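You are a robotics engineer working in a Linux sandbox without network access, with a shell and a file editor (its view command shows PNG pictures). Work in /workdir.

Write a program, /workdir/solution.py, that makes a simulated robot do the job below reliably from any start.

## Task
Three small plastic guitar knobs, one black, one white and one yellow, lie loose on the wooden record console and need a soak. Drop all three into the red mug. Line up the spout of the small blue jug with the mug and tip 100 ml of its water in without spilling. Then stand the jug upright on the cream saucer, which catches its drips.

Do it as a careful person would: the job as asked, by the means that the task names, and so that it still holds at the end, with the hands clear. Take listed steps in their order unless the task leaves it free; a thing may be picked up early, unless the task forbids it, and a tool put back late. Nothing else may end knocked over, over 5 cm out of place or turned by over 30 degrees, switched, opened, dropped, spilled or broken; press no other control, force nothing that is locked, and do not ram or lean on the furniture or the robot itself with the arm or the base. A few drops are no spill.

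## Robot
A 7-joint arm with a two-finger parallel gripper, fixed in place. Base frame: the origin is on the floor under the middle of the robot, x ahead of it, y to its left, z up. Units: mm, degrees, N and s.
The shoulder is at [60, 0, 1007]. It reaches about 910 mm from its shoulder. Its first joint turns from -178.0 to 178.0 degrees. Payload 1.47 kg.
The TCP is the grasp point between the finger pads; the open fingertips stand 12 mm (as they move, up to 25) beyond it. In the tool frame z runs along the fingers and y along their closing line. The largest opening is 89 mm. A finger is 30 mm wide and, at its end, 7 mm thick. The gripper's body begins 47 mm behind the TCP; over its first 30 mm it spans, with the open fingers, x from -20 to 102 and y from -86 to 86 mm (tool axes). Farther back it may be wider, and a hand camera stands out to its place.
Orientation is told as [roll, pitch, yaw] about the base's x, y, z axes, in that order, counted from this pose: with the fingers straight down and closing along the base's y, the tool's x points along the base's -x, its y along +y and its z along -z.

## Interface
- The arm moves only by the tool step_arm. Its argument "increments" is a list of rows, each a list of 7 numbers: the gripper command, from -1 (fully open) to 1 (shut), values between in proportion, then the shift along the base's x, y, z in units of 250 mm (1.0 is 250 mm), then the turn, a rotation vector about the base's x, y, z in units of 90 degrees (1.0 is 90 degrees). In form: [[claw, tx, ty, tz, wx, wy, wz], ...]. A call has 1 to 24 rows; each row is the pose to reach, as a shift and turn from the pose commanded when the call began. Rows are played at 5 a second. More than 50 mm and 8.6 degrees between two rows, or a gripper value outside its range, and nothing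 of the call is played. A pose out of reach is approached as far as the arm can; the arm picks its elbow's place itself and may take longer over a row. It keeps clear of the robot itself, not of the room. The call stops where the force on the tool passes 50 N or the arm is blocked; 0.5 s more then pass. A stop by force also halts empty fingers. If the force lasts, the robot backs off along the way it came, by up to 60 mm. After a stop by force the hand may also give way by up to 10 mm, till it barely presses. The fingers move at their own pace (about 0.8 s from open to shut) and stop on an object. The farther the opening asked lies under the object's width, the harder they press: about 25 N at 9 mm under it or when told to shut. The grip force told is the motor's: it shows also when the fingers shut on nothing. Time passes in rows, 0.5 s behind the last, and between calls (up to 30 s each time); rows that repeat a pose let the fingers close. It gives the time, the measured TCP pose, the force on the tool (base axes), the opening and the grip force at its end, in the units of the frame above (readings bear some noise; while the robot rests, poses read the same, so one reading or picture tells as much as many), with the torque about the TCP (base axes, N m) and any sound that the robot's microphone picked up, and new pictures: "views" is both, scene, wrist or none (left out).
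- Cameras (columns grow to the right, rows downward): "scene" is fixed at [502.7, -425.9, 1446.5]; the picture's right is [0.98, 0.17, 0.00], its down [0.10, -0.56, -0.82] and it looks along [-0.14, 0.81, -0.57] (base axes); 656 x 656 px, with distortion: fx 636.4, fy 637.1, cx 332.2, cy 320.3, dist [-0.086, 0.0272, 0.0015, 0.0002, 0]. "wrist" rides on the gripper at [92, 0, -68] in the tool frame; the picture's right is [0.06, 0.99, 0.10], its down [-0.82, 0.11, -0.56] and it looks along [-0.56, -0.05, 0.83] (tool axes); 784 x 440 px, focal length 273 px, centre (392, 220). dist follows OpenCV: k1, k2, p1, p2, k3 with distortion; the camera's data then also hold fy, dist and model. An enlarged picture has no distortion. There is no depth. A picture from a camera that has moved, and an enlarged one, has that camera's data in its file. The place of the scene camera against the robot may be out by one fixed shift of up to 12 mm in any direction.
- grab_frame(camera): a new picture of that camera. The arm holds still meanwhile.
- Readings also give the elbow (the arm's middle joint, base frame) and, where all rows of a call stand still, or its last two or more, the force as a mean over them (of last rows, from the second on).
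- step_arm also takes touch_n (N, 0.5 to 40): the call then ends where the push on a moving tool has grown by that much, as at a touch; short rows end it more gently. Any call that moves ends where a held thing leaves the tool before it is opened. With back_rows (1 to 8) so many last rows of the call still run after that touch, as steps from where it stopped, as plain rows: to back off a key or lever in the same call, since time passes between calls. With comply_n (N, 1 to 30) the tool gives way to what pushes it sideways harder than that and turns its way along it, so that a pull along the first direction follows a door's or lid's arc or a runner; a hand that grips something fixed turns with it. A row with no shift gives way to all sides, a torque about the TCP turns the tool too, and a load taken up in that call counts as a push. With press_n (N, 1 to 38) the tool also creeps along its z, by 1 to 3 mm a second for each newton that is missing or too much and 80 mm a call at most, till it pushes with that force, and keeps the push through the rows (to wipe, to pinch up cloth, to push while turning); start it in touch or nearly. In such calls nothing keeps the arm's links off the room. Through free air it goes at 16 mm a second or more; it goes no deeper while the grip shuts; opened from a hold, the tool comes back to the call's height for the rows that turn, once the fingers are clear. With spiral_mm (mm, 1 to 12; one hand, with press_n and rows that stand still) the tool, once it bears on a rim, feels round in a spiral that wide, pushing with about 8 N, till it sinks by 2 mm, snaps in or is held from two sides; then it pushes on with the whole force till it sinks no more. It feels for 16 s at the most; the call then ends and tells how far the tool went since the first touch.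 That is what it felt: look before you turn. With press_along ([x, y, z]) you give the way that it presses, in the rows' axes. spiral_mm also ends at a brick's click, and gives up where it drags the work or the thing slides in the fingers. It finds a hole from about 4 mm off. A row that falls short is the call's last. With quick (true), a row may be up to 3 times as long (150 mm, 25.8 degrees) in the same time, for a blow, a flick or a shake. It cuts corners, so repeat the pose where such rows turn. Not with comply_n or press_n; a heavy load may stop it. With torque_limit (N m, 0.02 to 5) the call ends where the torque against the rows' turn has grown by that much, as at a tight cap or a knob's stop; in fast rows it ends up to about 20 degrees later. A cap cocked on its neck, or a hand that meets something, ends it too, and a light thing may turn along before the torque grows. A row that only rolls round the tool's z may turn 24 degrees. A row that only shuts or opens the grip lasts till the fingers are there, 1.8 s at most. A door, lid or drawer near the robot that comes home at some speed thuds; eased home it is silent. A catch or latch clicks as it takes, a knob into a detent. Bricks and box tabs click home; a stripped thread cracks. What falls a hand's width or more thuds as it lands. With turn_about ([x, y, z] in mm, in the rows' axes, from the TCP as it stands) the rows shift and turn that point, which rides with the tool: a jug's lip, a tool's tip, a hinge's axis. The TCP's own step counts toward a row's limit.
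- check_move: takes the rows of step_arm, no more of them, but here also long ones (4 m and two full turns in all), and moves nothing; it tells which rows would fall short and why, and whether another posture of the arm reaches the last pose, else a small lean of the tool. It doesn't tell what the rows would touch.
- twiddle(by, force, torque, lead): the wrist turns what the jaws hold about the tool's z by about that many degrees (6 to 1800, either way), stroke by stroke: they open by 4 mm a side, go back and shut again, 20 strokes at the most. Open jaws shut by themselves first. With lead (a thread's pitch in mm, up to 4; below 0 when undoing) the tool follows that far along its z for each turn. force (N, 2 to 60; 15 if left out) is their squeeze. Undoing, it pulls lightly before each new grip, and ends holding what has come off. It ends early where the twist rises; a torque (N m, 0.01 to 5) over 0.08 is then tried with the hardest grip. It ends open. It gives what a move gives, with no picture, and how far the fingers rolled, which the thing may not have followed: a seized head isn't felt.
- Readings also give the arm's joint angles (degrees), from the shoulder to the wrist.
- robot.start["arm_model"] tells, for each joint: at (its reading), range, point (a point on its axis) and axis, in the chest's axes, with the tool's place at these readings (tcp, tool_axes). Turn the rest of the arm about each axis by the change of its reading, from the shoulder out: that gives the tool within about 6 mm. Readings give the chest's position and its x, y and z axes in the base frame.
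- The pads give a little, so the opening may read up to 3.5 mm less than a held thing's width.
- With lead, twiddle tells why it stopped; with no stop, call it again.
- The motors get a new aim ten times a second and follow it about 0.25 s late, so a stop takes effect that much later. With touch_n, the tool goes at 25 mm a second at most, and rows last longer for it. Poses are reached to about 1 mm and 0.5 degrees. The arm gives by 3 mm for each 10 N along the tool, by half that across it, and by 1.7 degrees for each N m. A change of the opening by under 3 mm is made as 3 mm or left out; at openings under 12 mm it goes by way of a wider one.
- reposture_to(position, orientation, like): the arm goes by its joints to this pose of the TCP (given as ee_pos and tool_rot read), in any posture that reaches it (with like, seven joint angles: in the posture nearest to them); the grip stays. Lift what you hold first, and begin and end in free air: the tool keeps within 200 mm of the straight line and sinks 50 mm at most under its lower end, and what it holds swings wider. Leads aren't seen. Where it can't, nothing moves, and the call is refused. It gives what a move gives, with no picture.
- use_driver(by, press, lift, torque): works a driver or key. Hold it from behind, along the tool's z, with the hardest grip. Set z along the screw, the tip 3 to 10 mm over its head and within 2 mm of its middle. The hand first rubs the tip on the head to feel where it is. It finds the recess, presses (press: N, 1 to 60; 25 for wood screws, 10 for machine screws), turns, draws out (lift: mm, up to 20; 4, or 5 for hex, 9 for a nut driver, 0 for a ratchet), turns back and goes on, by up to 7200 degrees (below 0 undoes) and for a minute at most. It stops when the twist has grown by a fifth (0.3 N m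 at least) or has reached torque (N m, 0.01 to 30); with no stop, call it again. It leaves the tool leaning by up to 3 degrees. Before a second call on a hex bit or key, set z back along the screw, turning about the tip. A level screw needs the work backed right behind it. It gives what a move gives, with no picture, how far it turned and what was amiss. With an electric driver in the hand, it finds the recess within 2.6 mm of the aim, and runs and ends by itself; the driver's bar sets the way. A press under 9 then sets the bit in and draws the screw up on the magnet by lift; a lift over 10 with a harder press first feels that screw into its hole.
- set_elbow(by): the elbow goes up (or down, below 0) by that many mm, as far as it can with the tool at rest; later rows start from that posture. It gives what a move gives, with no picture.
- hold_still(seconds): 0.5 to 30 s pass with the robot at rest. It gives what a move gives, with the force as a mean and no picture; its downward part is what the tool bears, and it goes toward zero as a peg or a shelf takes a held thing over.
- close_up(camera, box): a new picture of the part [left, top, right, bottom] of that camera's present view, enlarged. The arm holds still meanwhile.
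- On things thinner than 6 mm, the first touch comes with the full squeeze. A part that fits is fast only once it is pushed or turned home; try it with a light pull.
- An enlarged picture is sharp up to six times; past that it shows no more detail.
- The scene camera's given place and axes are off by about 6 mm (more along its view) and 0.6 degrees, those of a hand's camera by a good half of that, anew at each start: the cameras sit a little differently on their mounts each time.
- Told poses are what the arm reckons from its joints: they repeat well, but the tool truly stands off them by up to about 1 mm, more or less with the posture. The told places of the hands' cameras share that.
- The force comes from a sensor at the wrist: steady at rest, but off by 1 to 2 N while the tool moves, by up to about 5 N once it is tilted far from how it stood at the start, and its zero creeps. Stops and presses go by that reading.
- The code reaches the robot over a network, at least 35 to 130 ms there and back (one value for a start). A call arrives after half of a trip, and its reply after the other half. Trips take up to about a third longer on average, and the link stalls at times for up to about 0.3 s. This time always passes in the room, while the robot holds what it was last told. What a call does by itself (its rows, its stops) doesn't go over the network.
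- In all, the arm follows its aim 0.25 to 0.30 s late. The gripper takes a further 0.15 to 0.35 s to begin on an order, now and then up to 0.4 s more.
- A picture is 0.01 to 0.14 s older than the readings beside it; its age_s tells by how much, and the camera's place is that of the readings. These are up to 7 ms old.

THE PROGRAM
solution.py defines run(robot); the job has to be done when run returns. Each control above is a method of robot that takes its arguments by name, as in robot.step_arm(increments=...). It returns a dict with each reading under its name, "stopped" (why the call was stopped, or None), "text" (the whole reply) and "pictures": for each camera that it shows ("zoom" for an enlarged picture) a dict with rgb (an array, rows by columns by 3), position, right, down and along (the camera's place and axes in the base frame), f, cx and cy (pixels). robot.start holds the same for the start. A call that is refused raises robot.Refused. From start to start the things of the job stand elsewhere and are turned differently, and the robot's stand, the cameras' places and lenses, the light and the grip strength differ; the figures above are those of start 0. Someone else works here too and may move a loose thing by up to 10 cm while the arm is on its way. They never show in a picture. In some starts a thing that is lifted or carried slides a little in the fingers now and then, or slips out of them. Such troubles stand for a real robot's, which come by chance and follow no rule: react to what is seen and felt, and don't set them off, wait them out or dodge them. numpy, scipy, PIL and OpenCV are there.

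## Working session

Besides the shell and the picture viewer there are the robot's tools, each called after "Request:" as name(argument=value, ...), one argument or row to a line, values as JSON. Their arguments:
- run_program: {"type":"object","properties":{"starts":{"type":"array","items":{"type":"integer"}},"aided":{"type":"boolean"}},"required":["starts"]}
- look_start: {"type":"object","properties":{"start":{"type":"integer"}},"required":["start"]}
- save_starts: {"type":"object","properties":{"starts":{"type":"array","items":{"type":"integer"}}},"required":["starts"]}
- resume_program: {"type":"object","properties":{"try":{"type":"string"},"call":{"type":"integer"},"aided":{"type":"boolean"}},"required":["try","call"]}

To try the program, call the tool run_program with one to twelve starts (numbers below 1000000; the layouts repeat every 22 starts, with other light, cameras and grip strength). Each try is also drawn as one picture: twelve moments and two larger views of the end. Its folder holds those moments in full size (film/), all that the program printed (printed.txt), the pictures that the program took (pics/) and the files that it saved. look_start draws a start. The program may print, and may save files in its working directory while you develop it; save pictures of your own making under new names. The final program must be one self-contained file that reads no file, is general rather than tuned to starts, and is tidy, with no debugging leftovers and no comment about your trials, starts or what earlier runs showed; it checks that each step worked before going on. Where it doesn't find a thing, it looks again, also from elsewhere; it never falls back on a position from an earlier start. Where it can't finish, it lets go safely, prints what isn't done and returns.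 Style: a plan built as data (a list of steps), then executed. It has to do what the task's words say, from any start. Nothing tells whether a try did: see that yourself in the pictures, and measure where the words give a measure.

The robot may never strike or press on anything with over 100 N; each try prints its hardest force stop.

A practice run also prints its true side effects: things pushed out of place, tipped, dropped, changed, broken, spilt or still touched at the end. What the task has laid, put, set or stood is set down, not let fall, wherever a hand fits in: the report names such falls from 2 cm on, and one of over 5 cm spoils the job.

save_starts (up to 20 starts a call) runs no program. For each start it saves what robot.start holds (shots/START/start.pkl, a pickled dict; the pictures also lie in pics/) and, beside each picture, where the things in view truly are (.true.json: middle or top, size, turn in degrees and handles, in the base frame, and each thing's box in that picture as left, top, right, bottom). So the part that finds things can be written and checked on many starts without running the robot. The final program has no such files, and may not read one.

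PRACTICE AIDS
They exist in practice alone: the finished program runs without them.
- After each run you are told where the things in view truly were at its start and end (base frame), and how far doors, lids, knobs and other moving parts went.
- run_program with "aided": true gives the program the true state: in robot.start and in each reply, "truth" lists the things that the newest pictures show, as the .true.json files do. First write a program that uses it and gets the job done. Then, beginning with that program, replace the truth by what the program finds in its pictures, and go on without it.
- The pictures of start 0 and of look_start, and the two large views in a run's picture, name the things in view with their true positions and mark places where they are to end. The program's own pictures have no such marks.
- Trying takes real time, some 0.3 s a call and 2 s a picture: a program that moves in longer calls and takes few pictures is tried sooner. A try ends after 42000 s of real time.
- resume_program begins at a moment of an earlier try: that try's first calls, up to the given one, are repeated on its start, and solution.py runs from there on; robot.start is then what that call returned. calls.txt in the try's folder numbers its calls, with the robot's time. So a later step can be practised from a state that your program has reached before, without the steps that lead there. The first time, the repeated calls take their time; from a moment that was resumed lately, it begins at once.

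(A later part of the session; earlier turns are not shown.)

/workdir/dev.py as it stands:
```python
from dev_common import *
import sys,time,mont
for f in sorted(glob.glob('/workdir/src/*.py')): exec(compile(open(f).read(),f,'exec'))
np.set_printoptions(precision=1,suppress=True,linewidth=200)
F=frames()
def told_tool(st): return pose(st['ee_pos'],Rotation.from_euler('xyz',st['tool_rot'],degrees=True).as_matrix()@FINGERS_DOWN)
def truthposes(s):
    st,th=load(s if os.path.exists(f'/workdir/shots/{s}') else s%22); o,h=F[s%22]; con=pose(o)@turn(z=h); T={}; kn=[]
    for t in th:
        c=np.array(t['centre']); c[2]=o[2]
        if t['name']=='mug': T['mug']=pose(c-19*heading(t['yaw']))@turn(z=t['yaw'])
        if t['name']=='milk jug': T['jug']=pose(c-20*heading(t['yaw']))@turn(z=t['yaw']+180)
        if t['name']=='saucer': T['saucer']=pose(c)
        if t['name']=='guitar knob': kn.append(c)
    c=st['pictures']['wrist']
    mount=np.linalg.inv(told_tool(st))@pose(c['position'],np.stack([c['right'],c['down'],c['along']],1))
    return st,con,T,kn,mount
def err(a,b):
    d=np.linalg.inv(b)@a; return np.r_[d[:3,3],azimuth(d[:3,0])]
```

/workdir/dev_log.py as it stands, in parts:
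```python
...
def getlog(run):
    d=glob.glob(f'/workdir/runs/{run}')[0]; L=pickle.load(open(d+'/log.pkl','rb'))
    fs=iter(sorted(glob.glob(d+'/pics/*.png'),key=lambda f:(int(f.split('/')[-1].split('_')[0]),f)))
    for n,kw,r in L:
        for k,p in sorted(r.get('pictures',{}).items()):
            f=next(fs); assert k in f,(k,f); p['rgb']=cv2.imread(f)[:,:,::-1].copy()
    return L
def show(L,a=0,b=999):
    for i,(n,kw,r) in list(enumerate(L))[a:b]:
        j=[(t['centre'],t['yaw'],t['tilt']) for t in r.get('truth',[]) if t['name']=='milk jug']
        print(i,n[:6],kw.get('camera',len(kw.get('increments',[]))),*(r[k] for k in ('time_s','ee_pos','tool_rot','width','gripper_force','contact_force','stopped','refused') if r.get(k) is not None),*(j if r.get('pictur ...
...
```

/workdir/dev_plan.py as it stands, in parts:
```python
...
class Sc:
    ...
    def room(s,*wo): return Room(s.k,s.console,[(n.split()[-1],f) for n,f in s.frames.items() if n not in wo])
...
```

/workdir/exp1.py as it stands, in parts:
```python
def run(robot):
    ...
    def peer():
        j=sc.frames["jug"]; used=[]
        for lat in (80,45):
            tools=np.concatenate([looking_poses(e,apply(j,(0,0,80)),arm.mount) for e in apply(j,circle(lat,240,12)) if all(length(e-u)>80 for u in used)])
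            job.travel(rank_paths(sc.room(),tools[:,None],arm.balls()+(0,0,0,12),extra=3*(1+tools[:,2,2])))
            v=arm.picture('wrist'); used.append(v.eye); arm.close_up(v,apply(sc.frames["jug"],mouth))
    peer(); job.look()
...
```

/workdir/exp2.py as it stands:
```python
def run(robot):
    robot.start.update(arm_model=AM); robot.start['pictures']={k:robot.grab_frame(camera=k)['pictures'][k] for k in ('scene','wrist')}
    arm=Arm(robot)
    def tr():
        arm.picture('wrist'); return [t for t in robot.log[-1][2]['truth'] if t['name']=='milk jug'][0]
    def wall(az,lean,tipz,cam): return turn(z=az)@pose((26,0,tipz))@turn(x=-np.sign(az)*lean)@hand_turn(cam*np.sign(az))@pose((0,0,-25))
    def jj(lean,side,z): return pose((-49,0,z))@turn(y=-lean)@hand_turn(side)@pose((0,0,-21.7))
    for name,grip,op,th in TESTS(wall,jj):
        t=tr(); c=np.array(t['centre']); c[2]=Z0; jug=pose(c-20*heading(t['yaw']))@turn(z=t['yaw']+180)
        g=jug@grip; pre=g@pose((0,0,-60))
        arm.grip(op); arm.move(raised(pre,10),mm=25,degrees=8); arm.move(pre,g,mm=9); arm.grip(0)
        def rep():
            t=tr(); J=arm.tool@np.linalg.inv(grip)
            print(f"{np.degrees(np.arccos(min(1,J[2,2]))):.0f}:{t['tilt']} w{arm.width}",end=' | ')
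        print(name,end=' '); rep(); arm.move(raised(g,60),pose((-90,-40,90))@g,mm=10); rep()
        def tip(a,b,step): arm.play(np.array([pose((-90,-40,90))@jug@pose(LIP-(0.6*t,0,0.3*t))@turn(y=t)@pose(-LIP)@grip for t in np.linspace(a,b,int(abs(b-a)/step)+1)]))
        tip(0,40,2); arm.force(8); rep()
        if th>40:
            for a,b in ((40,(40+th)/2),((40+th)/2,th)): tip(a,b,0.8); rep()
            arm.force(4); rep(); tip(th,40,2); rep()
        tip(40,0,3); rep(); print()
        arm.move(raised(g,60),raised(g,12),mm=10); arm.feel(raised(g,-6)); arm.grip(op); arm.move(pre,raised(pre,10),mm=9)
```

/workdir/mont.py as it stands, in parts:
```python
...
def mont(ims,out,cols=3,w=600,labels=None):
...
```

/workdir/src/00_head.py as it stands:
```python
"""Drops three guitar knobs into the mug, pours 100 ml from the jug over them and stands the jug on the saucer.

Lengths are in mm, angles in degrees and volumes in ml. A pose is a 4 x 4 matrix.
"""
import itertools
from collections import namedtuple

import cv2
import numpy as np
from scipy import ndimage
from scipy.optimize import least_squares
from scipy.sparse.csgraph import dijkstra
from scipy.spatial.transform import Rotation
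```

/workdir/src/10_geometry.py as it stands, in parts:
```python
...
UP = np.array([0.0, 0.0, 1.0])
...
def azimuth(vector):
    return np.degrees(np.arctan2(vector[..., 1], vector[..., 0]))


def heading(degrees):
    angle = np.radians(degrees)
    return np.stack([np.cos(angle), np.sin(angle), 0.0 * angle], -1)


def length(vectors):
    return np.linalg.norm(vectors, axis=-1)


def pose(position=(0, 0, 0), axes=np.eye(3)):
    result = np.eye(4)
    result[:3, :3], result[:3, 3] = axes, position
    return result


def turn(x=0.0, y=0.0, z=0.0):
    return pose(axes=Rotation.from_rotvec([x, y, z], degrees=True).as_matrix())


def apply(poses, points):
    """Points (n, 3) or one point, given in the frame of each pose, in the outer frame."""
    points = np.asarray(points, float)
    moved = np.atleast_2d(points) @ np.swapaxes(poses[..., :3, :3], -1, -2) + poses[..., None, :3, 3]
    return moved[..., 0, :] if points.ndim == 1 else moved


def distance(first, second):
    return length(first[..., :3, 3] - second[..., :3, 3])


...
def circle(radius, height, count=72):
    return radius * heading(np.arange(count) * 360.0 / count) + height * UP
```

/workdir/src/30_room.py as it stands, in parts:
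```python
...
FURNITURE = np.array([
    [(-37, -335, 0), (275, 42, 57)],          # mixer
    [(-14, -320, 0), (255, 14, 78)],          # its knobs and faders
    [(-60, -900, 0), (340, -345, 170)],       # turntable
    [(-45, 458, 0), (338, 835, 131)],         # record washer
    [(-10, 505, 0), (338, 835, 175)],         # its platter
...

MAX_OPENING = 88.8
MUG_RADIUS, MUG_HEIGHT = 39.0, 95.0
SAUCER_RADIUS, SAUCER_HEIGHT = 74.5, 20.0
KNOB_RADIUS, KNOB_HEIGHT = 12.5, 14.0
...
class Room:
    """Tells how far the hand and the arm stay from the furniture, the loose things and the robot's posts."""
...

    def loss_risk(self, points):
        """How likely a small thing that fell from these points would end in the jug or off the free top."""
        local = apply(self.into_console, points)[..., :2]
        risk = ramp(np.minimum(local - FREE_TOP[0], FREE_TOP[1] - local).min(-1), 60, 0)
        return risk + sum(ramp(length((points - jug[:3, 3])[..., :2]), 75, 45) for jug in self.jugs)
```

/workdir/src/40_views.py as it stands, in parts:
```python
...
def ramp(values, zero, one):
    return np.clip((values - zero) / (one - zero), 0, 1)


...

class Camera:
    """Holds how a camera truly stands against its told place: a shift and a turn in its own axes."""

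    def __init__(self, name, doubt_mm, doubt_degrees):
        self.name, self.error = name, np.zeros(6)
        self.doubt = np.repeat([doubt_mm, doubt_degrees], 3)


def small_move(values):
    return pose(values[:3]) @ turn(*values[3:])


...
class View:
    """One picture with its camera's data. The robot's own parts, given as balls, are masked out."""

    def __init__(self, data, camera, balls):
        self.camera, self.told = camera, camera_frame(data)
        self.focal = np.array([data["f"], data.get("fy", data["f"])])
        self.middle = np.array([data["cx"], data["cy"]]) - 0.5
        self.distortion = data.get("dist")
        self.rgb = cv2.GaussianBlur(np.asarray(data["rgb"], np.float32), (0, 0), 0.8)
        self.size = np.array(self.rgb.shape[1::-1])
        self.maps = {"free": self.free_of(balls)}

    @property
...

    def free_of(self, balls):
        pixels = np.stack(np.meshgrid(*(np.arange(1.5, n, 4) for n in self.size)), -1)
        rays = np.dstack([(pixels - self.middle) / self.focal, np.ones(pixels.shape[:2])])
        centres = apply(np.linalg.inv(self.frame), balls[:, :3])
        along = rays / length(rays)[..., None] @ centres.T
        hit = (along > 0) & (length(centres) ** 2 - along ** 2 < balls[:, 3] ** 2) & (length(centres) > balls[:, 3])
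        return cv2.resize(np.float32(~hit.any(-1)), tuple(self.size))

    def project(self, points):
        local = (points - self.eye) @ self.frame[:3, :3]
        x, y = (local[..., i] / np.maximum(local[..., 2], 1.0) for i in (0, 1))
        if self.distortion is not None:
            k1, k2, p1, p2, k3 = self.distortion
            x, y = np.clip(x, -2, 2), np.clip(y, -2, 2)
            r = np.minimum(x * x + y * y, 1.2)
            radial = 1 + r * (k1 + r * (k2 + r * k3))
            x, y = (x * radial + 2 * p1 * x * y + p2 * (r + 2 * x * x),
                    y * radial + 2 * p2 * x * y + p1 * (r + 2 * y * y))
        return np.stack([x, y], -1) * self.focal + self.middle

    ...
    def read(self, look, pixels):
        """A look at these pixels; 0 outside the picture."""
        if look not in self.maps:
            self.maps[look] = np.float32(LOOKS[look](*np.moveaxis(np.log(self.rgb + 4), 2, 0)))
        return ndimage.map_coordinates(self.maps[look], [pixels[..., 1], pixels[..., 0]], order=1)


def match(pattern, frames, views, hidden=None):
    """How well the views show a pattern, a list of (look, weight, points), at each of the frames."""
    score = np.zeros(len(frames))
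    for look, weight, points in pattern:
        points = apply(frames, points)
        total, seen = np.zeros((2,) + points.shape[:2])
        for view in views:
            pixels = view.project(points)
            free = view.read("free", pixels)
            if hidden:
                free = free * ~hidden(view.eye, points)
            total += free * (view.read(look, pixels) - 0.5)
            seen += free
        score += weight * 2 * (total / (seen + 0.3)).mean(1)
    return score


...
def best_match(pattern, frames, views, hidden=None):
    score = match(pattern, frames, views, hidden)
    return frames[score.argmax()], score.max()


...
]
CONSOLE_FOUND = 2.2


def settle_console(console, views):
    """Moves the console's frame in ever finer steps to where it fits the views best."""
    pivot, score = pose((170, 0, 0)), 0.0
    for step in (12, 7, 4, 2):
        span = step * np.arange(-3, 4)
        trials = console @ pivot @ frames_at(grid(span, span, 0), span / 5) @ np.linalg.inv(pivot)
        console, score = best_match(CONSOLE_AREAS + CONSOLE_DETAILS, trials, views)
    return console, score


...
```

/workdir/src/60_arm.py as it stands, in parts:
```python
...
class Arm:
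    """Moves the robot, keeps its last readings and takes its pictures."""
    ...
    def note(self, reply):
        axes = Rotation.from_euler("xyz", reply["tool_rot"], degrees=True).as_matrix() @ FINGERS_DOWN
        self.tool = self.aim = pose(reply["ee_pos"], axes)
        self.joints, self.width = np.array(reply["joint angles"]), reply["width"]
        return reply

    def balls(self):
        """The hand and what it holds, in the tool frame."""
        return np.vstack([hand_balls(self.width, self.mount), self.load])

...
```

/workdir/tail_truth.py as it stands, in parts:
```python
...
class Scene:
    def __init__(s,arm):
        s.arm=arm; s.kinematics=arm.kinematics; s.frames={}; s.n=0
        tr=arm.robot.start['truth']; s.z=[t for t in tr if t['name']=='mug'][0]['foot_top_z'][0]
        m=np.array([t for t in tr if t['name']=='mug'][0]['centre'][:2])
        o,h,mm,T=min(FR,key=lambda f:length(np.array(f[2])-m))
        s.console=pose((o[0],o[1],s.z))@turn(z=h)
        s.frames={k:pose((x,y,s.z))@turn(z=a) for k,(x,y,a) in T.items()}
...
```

View /workdir/v/m.jpg

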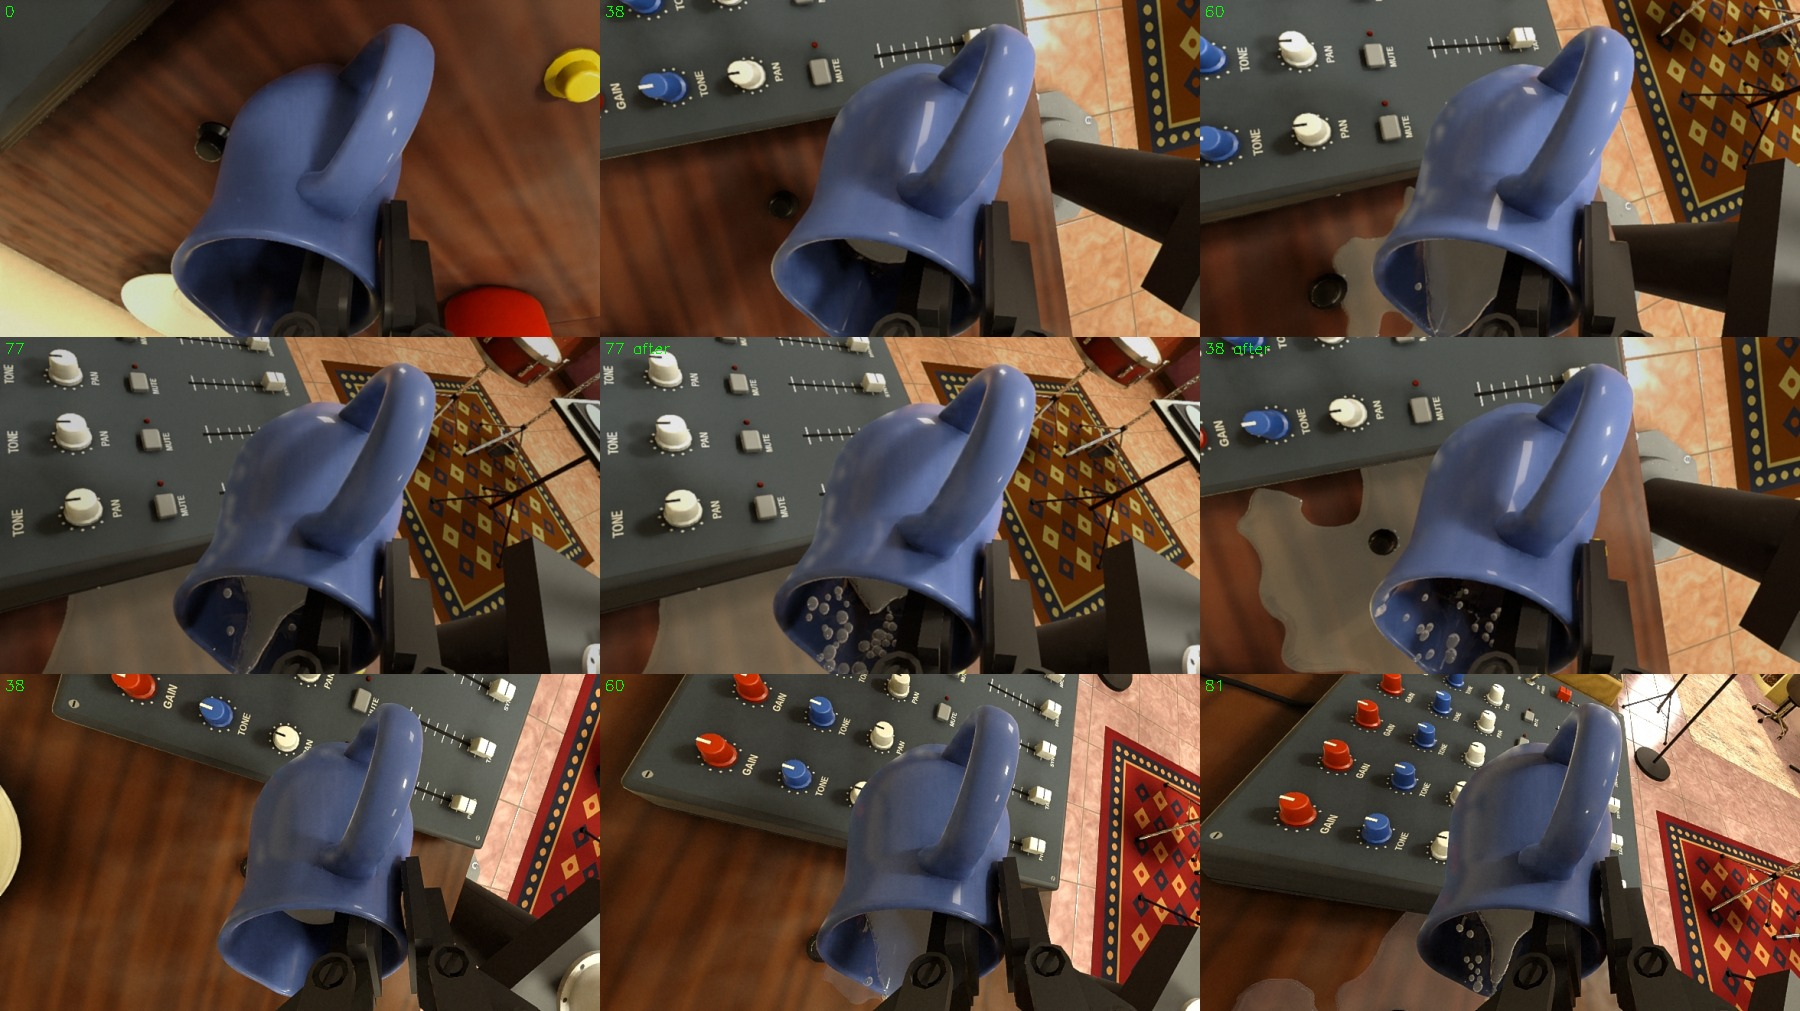

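```bash
cd /workdir && python3 - <<'E'
p='src/00_head.py'; s=open(p).read()
s=s.replace("import itertools\n","import copy\nimport itertools\n").replace("from scipy.spatial.transform","from scipy.spatial import KDTree\nfrom scipy.spatial.transform"); open(p,'w').write(s)

p='src/30_room.py'; s=open(p).read()
s=s.replace('''    def loss_risk(self''','''    def depths(self, eye, rays):
        """How far each ray goes till it meets the furniture or a thing."""
        eye, rays = apply(self.into_console, eye), rays @ self.console[:3, :3] + 1e-9
        spans = []
        for box in FURNITURE:
            first, second = (box[:, None, None] - eye) / rays
            spans.append((np.minimum(first, second).max(-1), np.maximum(first, second).min(-1)))
        flat = length(rays[..., :2]) ** 2
        for *top, radius in self.cylinders:
            offset = top - eye
            middle = rays[..., :2] @ offset[:2] / flat
            half = np.sqrt(np.maximum(middle ** 2 - (length(offset[:2]) ** 2 - radius ** 2) / flat, 0))
            ends = np.sort([offset[2] / rays[..., 2], -eye[2] / rays[..., 2]], axis=0)
            spans.append((np.maximum(middle - half, ends[0]), np.minimum(middle + half, ends[1])))
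        return np.min([np.where((0 < near) & (near < far), near, FAR) for near, far in spans], axis=0)

    def loss_risk(self''').replace("MAX_OPENING = 88.8","FAR = 5000.0\nMAX_OPENING = 88.8")
open(p,'w').write(s)

p='src/40_views.py'; s=open(p).read()
s=s.replace('''        self.maps = {"free": self.free_of(balls)}
''','''        self.maps = {}
        pixels = np.stack(np.meshgrid(*(np.arange(DEPTH_CELL / 2, n, DEPTH_CELL) for n in self.size)), -1)
        rays = np.dstack([(pixels - self.middle) / self.focal, np.ones(pixels.shape[:2])]) @ self.frame[:3, :3].T
        self.rays = rays / length(rays)[..., None]
        along = self.rays @ (balls[:, :3] - self.eye).T
        inside = balls[:, 3] ** 2 + along ** 2 - length(balls[:, :3] - self.eye) ** 2
        near = along - np.sqrt(np.abs(inside))
        self.depths = np.where((inside > 0) & (near > 0), near, FAR).min(-1)
''').replace("The robot's own parts, given as balls, are masked out.","The robot's own parts, given as balls, hide what is behind them.")
a=s.index("    def free_of"); b=s.index("    def project")
s=s[:a]+'''    def behind(self, room, whole_outline=False):
        """This view, with the room hiding what is behind it, or all that lies within its outline."""
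        view, depths = copy.copy(self), room.depths(self.eye, self.rays)
        view.depths = np.minimum(self.depths, depths)
        return view

    def shows(self, points, pixels):
        cells = np.clip(pixels[..., ::-1] // DEPTH_CELL, 0, np.subtract(self.depths.shape, 1)).astype(int)
        inside = ((pixels > 2) & (pixels < self.size - 3)).all(-1)
        return inside & (length(points - self.eye) < self.depths[cells[..., 0], cells[..., 1]])

'''+s[b:]
s=s.replace('''    def behind(self, room, whole_outline=False):
        """This view, with the room hiding what is behind it, or all that lies within its outline."""
        view, depths = copy.copy(self), room.depths(self.eye, self.rays)
        view.depths = np.minimum(self.depths, depths)''','''    def behind(self, room):
        """This view, with the room hiding what is behind it too."""
        view = copy.copy(self)
        view.depths = np.minimum(self.depths, room.depths(self.eye, self.rays))''')
s=s.replace('''        local = (points - self.eye) @ self.frame[:3, :3]
''','''        frame = self.frame
        local = (points - frame[:3, 3]) @ frame[:3, :3]
''')
s=s.replace('''

def match(pattern, frames, views, hidden=None):''','''
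    def colours(self, pixels):
        return cv2.remap(self.rgb, np.float32(pixels), None, cv2.INTER_CUBIC, borderMode=cv2.BORDER_REPLICATE)


def match(pattern, frames, views):''').replace('''            free = view.read("free", pixels)
            if hidden:
                free = free * ~hidden(view.eye, points)
''','''            free = view.shows(points, pixels)
''').replace(", views, hidden=None)",", views)").replace(", views, hidden)",", views)")
s=s.replace("\n\nclass Camera:","DEPTH_CELL = 4  # pixels\n\n\nclass Camera:").replace("CONSOLE_FOUND = 2.2","CONSOLE_FOUND = 1.6")
open(p,'w').write(s)
E
cat > src/45_shapes.py <<'E'


# ---------------------------------------------------------------- fitting outlines

def resample(line, count):
    line = np.array(line, float)
    run = np.concatenate([[0], np.cumsum(length(np.diff(line, axis=0)))])
    return PchipInterpolator(run, line)(np.linspace(0, run[-1], count))


def lathe(profile, rings):
    """Rings of points on a round body with a profile of (radius, height)."""
    return np.array([circle(radius, height, 120) for radius, height in resample(profile, rings)])


def strap(line, width, thickness):
    """Rings of points on a handle along a line of (x, z)."""
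    middles = np.insert(resample(line, 70), 1, 0.0, axis=1)
    along = np.gradient(middles, axis=0)
    outward = np.cross(along / length(along)[:, None], (0, 1, 0))
    section = circle(0.5, 0, 20)
    return middles[:, None] + thickness * section[:, :1] * outward[:, None] + width * section * (0, 1, 0)


def with_spout(body, reach, spread, start, droop):
    pull = np.exp(-(azimuth(body) / spread) ** 2) * ramp(body[..., 2], start, 100) ** 2
    return body + pull[..., None] * (reach * heading(azimuth(body)) - droop * UP)


JUG_PROFILE = [(25, 0), (31, 10), (35.5, 22), (37.5, 35), (36, 48), (32.5, 62), (29.5, 78), (29.5, 90), (30.5, 98), (29, 100)]
JUG_HANDLE = np.multiply([(30, 81), (45, 88), (55, 87), (65, 82), (72, 72), (73, 62), (69, 50), (60, 38), (50, 30), (35, 26)], (-1, 1))
MUG_HANDLE = [(37, 78), (50, 81), (62, 78), (71, 67), (73, 52), (68, 37), (58, 26), (47, 21), (37, 20)]

Shape = namedtuple("Shape", "looks parts")
KNOB_PARTS = [lathe([(KNOB_RADIUS, 0), (KNOB_RADIUS, 2), (8.8, 5), (8.4, KNOB_HEIGHT - 1), (7.5, KNOB_HEIGHT)], 30)]
SHAPES = {
    "jug": Shape(["blue"], [with_spout(lathe(JUG_PROFILE, 100), 8, 24, 70, 0), strap(JUG_HANDLE, 12, 9)]),
    "mug": Shape(["red", "white"], [lathe([(35, 0), (38, 4), (38.5, 50), (MUG_RADIUS, 93), (38, MUG_HEIGHT)], 70),
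                                    strap(MUG_HANDLE, 12, 8)]),
    "saucer": Shape(["white"], [lathe([(35, 0), (55, 6), (SAUCER_RADIUS, 18), (73.5, SAUCER_HEIGHT)], 40)]),
    "black knob": Shape(["black"], KNOB_PARTS),
    "white knob": Shape(["white"], KNOB_PARTS),
    "yellow knob": Shape(["yellow"], KNOB_PARTS),
}


def outline(parts, frame, view):
    """Points of the parts that lie on their outline in a view, and the outward way in the picture at each."""
    rings = [view.project(apply(frame, part)) for part in parts]
    flat = np.vstack([part.reshape(-1, 2) for part in rings])
    corner, zoom = flat.min(0), 280 / np.ptp(flat, axis=0).max()
    canvas = np.zeros((300, 300), np.uint8)
    for part in rings:
        drawn = np.rint((part - corner) * zoom + 10).astype(np.int32)
        for pair in np.concatenate([drawn[:-1], drawn[1:]], 1):
            cv2.fillConvexPoly(canvas, cv2.convexHull(pair), 1)
    spots = np.vstack(cv2.findContours(canvas, cv2.RETR_LIST, cv2.CHAIN_APPROX_NONE)[0])[::7, 0]
    slopes = np.stack(np.gradient(cv2.GaussianBlur(np.float32(canvas), (0, 0), 3))[::-1], -1)[spots[:, 1], spots[:, 0]]
    normals = -slopes / (length(slopes)[:, None] + 1e-9)
    nearest = KDTree((flat - corner) * zoom + 10).query(spots, 10)[1]
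    outermost = (flat[nearest] * normals[:, None]).sum(-1).argmax(1)
    return np.vstack([part.reshape(-1, 3) for part in parts])[nearest[np.arange(len(spots)), outermost]], normals


class Edges:
    """Where a view shows the outline of a shape, within a reach of where a frame puts it."""

    def __init__(self, shape, frame, view, reach):
        points, normals = outline(shape.parts, frame, view)
        placed = apply(frame, points)
        pixels, scale = view.project(placed), view.scale(placed)
        share = np.linspace(-1, 1, 41)
        span = np.maximum(reach * scale, 2.0)[:, None, None]
        lines = pixels[:, None] + share[:, None] * span * normals[:, None]
        near, far = ((span / 20 + extra) * normals[:, None] for extra in (0.5, 2.0 + 0.3 * scale.mean()))
        inner, outer = (np.max([view.read(look, lines + side) for look in shape.looks], 0) for side in (-far, far))
        contrast = inner - outer
        strength = length(view.colours(lines + near) - view.colours(lines - near)) * contrast * (1 - 0.4 * share ** 2)
        best = np.arange(len(points)), strength.argmax(1)
        shown = view.shows(placed, pixels) & view.shows(placed, lines[best] + far[:, 0])
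        found = shown & (contrast[best] > 0.25) & (np.abs(share[best[1]]) < 1)
        self.view, self.share = view, found.mean()
        self.points, self.normals, self.pixels = points[found], normals[found], lines[best][found]
        self.doubt = 0.6 + 0.3 * scale[found]

    def misfit(self, frame):
        return ((self.view.project(apply(frame, self.points)) - self.pixels) * self.normals).sum(1) / self.doubt


def solve(misfit, doubt):
    """The values, each expected within its doubt of zero, that leave the least misfit. Outliers count little."""
    def residuals(values):
        return np.concatenate([0.5 * np.arcsinh(misfit(values * doubt)), values])

    return least_squares(residuals, np.zeros(len(doubt)), method="lm", ftol=1e-4, xtol=1e-4).x * doubt


def fit_outline(shape, frame, views, reaches, doubt=(15, 15, 0, 0, 0, 15), pivot=np.eye(4)):
    """Moves a frame about a pivot till the shape's outline fits the views. Gives it and the last edges."""
    first, back = frame @ pivot, np.linalg.inv(pivot)
    for reach in reaches:
        edges = [Edges(shape, frame, view, reach) for view in views]
        move = solve(lambda values: np.concatenate([each.misfit(first @ small_move(values) @ back) for each in edges]),
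                     np.array(doubt, float))
        frame = first @ small_move(move) @ back
    return frame, edges
E
sed -i 's/^from scipy.optimize/from scipy.interpolate import PchipInterpolator\nfrom scipy.optimize/' src/00_head.py
cat > dev_vis.py <<'E'
from dev_log import *
class R0:
    def __init__(s,st): s.start=st
def replay(run):
    """arm, [(index, camera, is_zoom, view, truth frames, tool)]"""
    L=getlog(run); arm=Arm(R0(L[0][2])); out=[]
    z=[t for t in L[0][2]['truth'] if t['name']=='mug'][0]['foot_top_z'][0] if 'truth' in L[0][2] else 0
    for i,(n,kw,r) in enumerate(L):
        if 'ee_pos' in r: arm.note(r)
        if n in('grab_frame','close_up'):
            T={}
            for t in r.get('truth',[]):
                c=np.array(t['centre']); c[2]=z
                if t['name']=='mug': T['mug']=pose(c-19*heading(t['yaw']))@turn(z=t['yaw'])
                if t['name']=='milk jug': T['jug']=pose(c-20*heading(t['yaw']))@turn(z=t['yaw']+180); T['raw']=t
                if t['name']=='saucer': T['saucer']=pose(c)
                if t['name']=='guitar knob': T.setdefault('knobs',[]).append(c)
            v=arm.view(kw['camera'],list(r['pictures'].values())[0]); v.i,v.zoom,v.T,v.tool,v.name,v.width=i,n=='close_up',T,arm.tool,kw['camera'],arm.width; out.append(v)
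    return arm,out,z
def draw(view,items,crop=True,k=1):
    im=np.clip(view.rgb,0,255).astype(np.uint8)[:,:,::-1].copy(); im=cv2.resize(im,None,fx=k,fy=k,interpolation=cv2.INTER_CUBIC); P=[]
    for shape,frame in items:
        p=(view.project(apply(frame,outline(shape.parts,frame,view)[0]))+.5)*k-.5; P.append(p)
        for q in p: cv2.circle(im,tuple(np.rint(q).astype(int).tolist()),1,(0,255,0),-1)
        for q in Edges(shape,frame,view,2.5).pixels: cv2.circle(im,tuple(np.rint((q+.5)*k-.5).astype(int).tolist()),1,(255,0,255),-1)
    if crop:
        P=np.vstack(P); a=np.maximum(P.min(0)-25,0).astype(int); b=(P.max(0)+25).astype(int); im=im[a[1]:b[1],a[0]:b[0]]
    return im
E
cat mont.py; cat > t.py <<'E'
from dev_vis import *
arm,V,z=replay('021_start83'); ims=[]
print([(v.i,v.name[0],v.zoom) for v in V])
for name in ('jug','mug','saucer'):
    for v in [V[0],V[1],V[2],V[4]]:
        t=time.time(); f,e=fit_outline(SHAPES[name],V[4].T[name],[v],(14,6,2.5)); print(name,err(f,V[4].T[name]),round(e[0].share,2),np.std(e[0].misfit(f)).round(2),round(time.time()-t,2))
        if e[0].share>0: ims.append(draw(v,[(SHAPES[name],f)],k=3))
mont.mont(ims,'v/m.jpg',4,400,['']*12)
E
python3 t.py
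```

```text
import sys,cv2,numpy as np
def mont(ims,out,cols=3,w=600,labels=None):
    T=[]
    for i,im in enumerate(ims):
        s=w/max(im.shape[:2]); im=cv2.resize(im,None,fx=s,fy=s,interpolation=cv2.INTER_AREA if s<1 else cv2.INTER_CUBIC)
        if labels: cv2.putText(im,labels[i],(4,16),0,0.5,(0,255,0),1)
        T.append(im)
    rows=[]
    for k in range(0,len(T),cols):
        r=T[k:k+cols]; h=max(i.shape[0] for i in r); R=np.zeros((h,w*cols,3),np.uint8)
        for j,i in enumerate(r): R[:i.shape[0],j*w:j*w+i.shape[1]]=i[:,:w]
        rows.append(R)
    cv2.imwrite(out,np.vstack(rows),[1,92])
if __name__=='__main__':
    fs=sys.argv[3:]
    mont([cv2.imread(f) for f in fs],'/workdir/v/m.jpg',int(sys.argv[1]),int(sys.argv[2]),[f.split('/')[-1][:-4] for f in fs])
[(2, 'w', False), (4, 'w', False), (6, 'w', False), (7, 'w', False), (8, 's', True), (10, 'w', False), (11, 'w', True), (13, 'w', False), (14, 'w', True), (15, 'w', False), (16, 's', True), (19, 'w', False), (20, 's', True), (23, 'w', False), (24, 'w', True), (26, 'w', False), (27, 'w', True), (30, 'w', False), (31, 'w', True), (34, 'w', False), (35, 'w', True), (38, 'w', False), (39, 'w', True), (41, 'w', False), (42, 'w', True), (44, 'w', False), (45, 'w', True), (52, 'w', False), (53, 's', True), (55, 'w', False), (56, 'w', True), (58, 'w', False), (59, 'w', True)]
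jug [-3.3 -2.7  0.   0.2] 0.96 0.58 0.04
jug [-2.3  0.1  0.  -0.1] 0.65 1.01 0.03
jug [-0.9 -3.6  0.  -1.5] 0.79 0.87 0.03
jug [  3.  -12.2   0.    0. ] 0.88 0.79 0.04
mug [-0.9  1.6  0.   0.4] 0.97 0.61 0.03
mug [2.  4.6 0.  0.4] 0.84 1.11 0.04
mug [-0.4  0.2  0.   0.6] 0.93 0.8 0.04
mug [-10.7  -8.3   0.    1.1] 0.95 0.86 0.05
saucer [-2.1  1.   0.   8.3] 1.0 0.38 0.02
saucer [-3.7 -2.6  0.   9.9] 1.0 0.51 0.02
saucer [-3.7  0.6  0.  -7.7] 0.52 0.38 0.02
saucer [ 1.5 15.5  0.   0.4] 1.0 0.3 0.03
```

View /workdir/v/m.jpg

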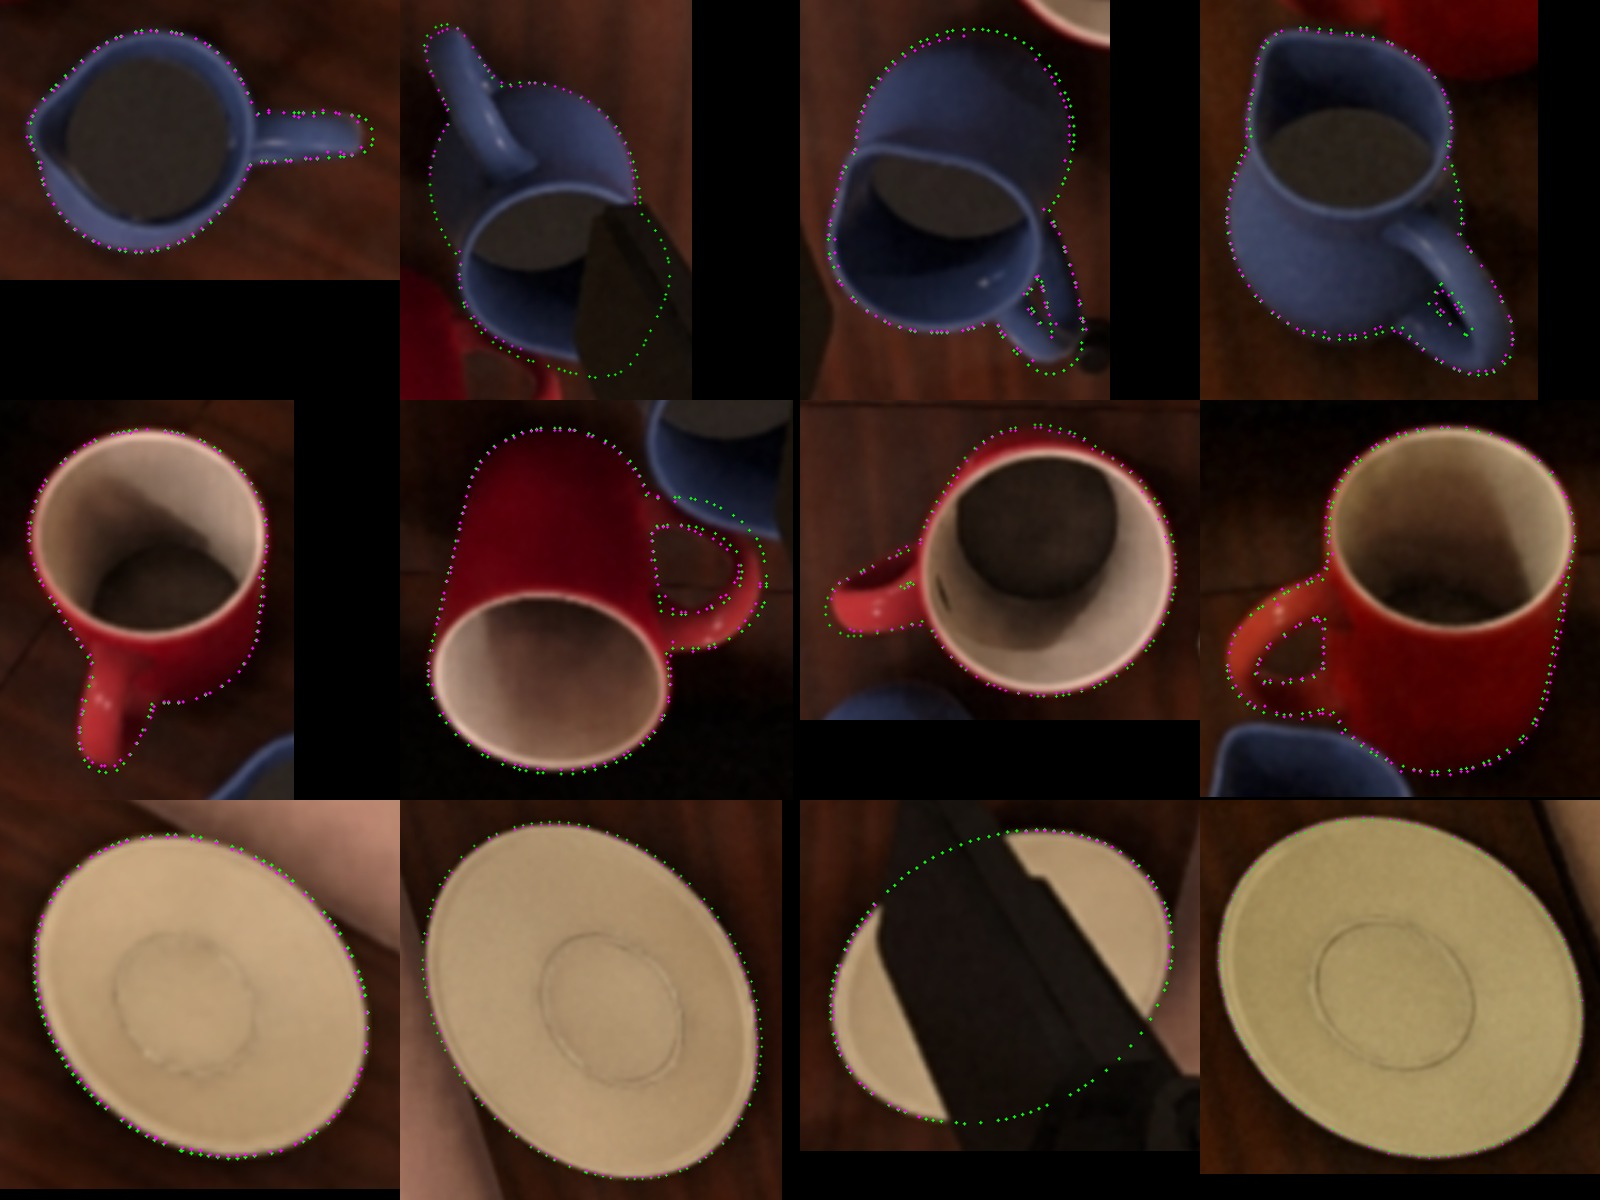

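```bash
cd /workdir && cat > dev_shape.py <<'E'
from dev_vis import *
import dev
JP=np.array([(25,0),(28,3),(32,10),(35.5,21),(37.3,35),(36,48),(32.5,62),(29.5,76),(29.3,88),(30.2,96),(30.3,98.7),(29,100)],float)
JH=np.array(JUG_HANDLE,float); MH=np.array(MUG_HANDLE,float)
MP=np.array([(34,0),(37,4),(38,12),(38.5,50),(39,93.5),(38,95)],float); SP=np.array([(35,0),(55,6),(73.5,16.5),(74.5,18.5),(73.5,20)],float)
def nrm(l): a=np.gradient(l,axis=0); a/=length(a)[:,None]; return a[:,::-1]*(1,-1)
N=[12,4,10,2,6,9,2,1]; SIG=np.concatenate([np.full(12,1.),[1,5,10,1],np.full(10,2.),[1,2],np.full(6,1.),np.full(9,3.),[2,2],[1]])
def nums(p):
    a,b,c,d,e,f,g,h=np.split(p,np.cumsum(N)[:-1])
    return JP+a[:,None]*(1,0),b+(8,24,70,0),JH+c[:,None]*nrm(JH),d+(12,9),MP+e[:,None]*(1,0),MH+f[:,None]*nrm(MH),g+(12,8),SP+h*(1,0)
def shapes(p):
    a,b,c,d,e,f,g,h=nums(p)
    return {'jug':Shape(['blue'],[with_spout(lathe(a,100),*b),strap(c,*d)]),'mug':Shape(['red','white'],[lathe(e,70),strap(f,*g)]),'saucer':Shape(['white'],[lathe(h,40)])}
def flat(S): return {k:np.vstack([q.reshape(-1,3) for q in s.parts]) for k,s in S.items()}
runs=[]
for r in ['021_start70','021_start72','021_start74','021_start83','021_start85','020_start59']:
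    arm,V,z=replay(r); T={k:V[4].T[k] for k in('jug','mug','saucer')}
    vs=[v for v in V[:13] if all(distance(T[k],v.T[k])<2 for k in T if k in v.T) and (v.name=='wrist' or v is V[4])]
    held=[v for v in V if v.zoom and v.width<14][0]
    con=truthposes(int(r.split('start')[1])%22)[1]; con[2,3]=z
    obs=[]
    for k in T:
        room=Room(arm.kinematics,con,[(n,f) for n,f in T.items() if n!=k])
        obs+=[(k,k,v.behind(room)) for v in vs if v.shows(T[k][None,:3,3]+40*UP,v.project(T[k][None,:3,3]+40*UP))[0]]
    obs.append(('jug','held',held)); T['held']=T['jug']
    runs.append(dict(arm=arm,T=T,obs=obs,x=np.zeros(36)))
D=np.concatenate([[3]*3,[.4]*3,[8]*3,[.6]*3,[1,1,.7,0,0,1]*3,[3,3,2,3,3,5]])+1e-6
def setx(R,x):
    R['arm'].cameras['wrist'].error=x[:6]; R['arm'].cameras['scene'].error=x[6:12]
    return {k:f@small_move(x[12+6*i:18+6*i]) for i,(k,f) in enumerate(R['T'].items())}
p=np.zeros(len(SIG))
for it in range(5):
    S=shapes(p); P=flat(S); trees={k:KDTree(P[k]) for k in P}; dP=[flat(shapes(p+np.eye(len(p))[i]*SIG*.05)) for i in range(len(p))]
    Js=[];rs=[]
    for n,R in enumerate(runs):
        Fr=setx(R,R['x']); E=[]
        for k,kk,v in R['obs']:
            f,e=fit_outline(S[k],Fr[kk],[v],(12,5,2.5) if it==0 else (2,),doubt=(9,9,4,2,2,9)); e=e[0]
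            if len(e.points): e.idx=trees[k].query(e.points)[1]; E.append((k,kk,e))
        def res(x,P):
            Fr=setx(R,x); o=[]
            for k,kk,e in E: e.points=P[k][e.idx]; o.append(e.misfit(Fr[kk]))
            return np.concatenate(o)
        r=res(R['x'],P); J=np.zeros((len(r),len(p)+36*len(runs)))
        for i in range(len(p)): J[:,i]=(res(R['x'],dP[i])-r)/.05
        for i in range(36): J[:,len(p)+36*n+i]=(res(R['x']+np.eye(36)[i]*D*.05,P)-r)/.05
        Js.append(J); rs.append(r)
    J=np.vstack(Js); r=np.concatenate(rs); cur=np.concatenate([p/SIG]+[R['x']/D for R in runs]); d=cur*0
    for k in range(8):
        w=1/(1+((r+J@d)/(0.5 if k>2 else 3))**2); d=np.linalg.solve(J.T@(J*w[:,None])+np.eye(len(cur)),-J.T@(w*r)-cur)
    p=p+d[:len(p)]*SIG
    for n,R in enumerate(runs): R['x']=R['x']+d[len(p)+36*n:][:36]*D
    print(it,np.median(np.abs(r+J@d)).round(3),len(r))
for a in nums(p): print(np.round(a,1).tolist())
ims=[]
for R in runs:
    print(R['x'][[0,1,2,3,4,5,12,13,14,17,18,19,24,25,30,31,32,33,34,35]]); Fr=setx(R,R['x'])
    ims+=[draw(v,[(shapes(p)[k],Fr[kk])]) for k,kk,v in R['obs'] if v.zoom and v.name=='wrist' and k=='jug'][::2]
mont.mont(ims[:8],'v/m.jpg',4,450,['']*12)
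E
time python3 dev_shape.py
```

```text
0 0.298 13142
1 0.246 12998
2 0.242 13000
3 0.241 13019
4 0.24 13019
[[26.5, 0.0], [27.9, 3.0], [30.6, 10.0], [34.3, 21.0], [37.3, 35.0], [35.8, 48.0], [32.6, 62.0], [29.8, 76.0], [29.3, 88.0], [30.7, 96.0], [30.9, 98.7], [29.6, 100.0]]
[8.6, 19.6, 61.7, 0.4]
[[-29.8, 81.3], [-45.2, 87.3], [-54.6, 85.7], [-63.6, 80.5], [-69.8, 71.1], [-71.1, 62.3], [-66.9, 51.1], [-58.4, 39.5], [-49.4, 31.4], [-35.3, 24.9]]
[12.9, 8.7]
[[34.7, 0.0], [38.0, 4.0], [38.2, 12.0], [39.2, 50.0], [38.9, 93.5], [38.8, 95.0]]
[[37.6, 75.5], [50.0, 81.8], [61.3, 76.9], [69.1, 66.2], [71.3, 52.2], [65.5, 38.5], [57.0, 27.3], [47.4, 19.7], [37.0, 19.9]]
[14.3, 9.0]
[[35.4, 0.0], [55.4, 6.0], [73.9, 16.5], [74.9, 18.5], [73.9, 20.0]]
[ 0.5 -2.   4.1 -0.3  0.3  0.4 -1.4  0.2  0.5  0.   1.2 -0.6 -0.4  0.4  3.2  0.4  0.  -0.2 -1.4  3.9]
[ 2.7  0.1 -3.5 -0.  -0.3  0.  -1.8  1.5  1.   0.3  0.  -0.6  0.4 -1.5  0.7  0.7 -0.1 -0.1 -0.3  2.2]
[-1.8 -3.1  4.4  0.2  0.3  0.2 -1.6 -0.3  1.9  0.1  1.4  0.9  0.6  1.3  1.2 -1.4  1.3 -0.6 -0.1  4.3]
[-1.2  2.3 -7.2  0.2  0.1 -0.1 -2.2  0.6  0.8  0.3  1.3  0.4  0.2  0.5  0.8  0.7 -0.4 -0.4  0.1  4.6]
[-0.6 -2.2  0.9  0.1  0.2 -0.3 -2.3  0.2  0.6 -0.4  1.   0.1 -1.2 -0.2  1.8  1.   0.3 -1.4 -0.6  8.3]
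[ 3.9  0.1 -5.5 -0.1 -0.2  0.1 -2.1 -0.2  1.1  0.6  0.6  0.1 -0.2 -0.3 -0.3 -0.1  0.5 -0.1  0.1  3.6]
real	0m20.924s
user	0m21.263s
sys	0m1.056s
```

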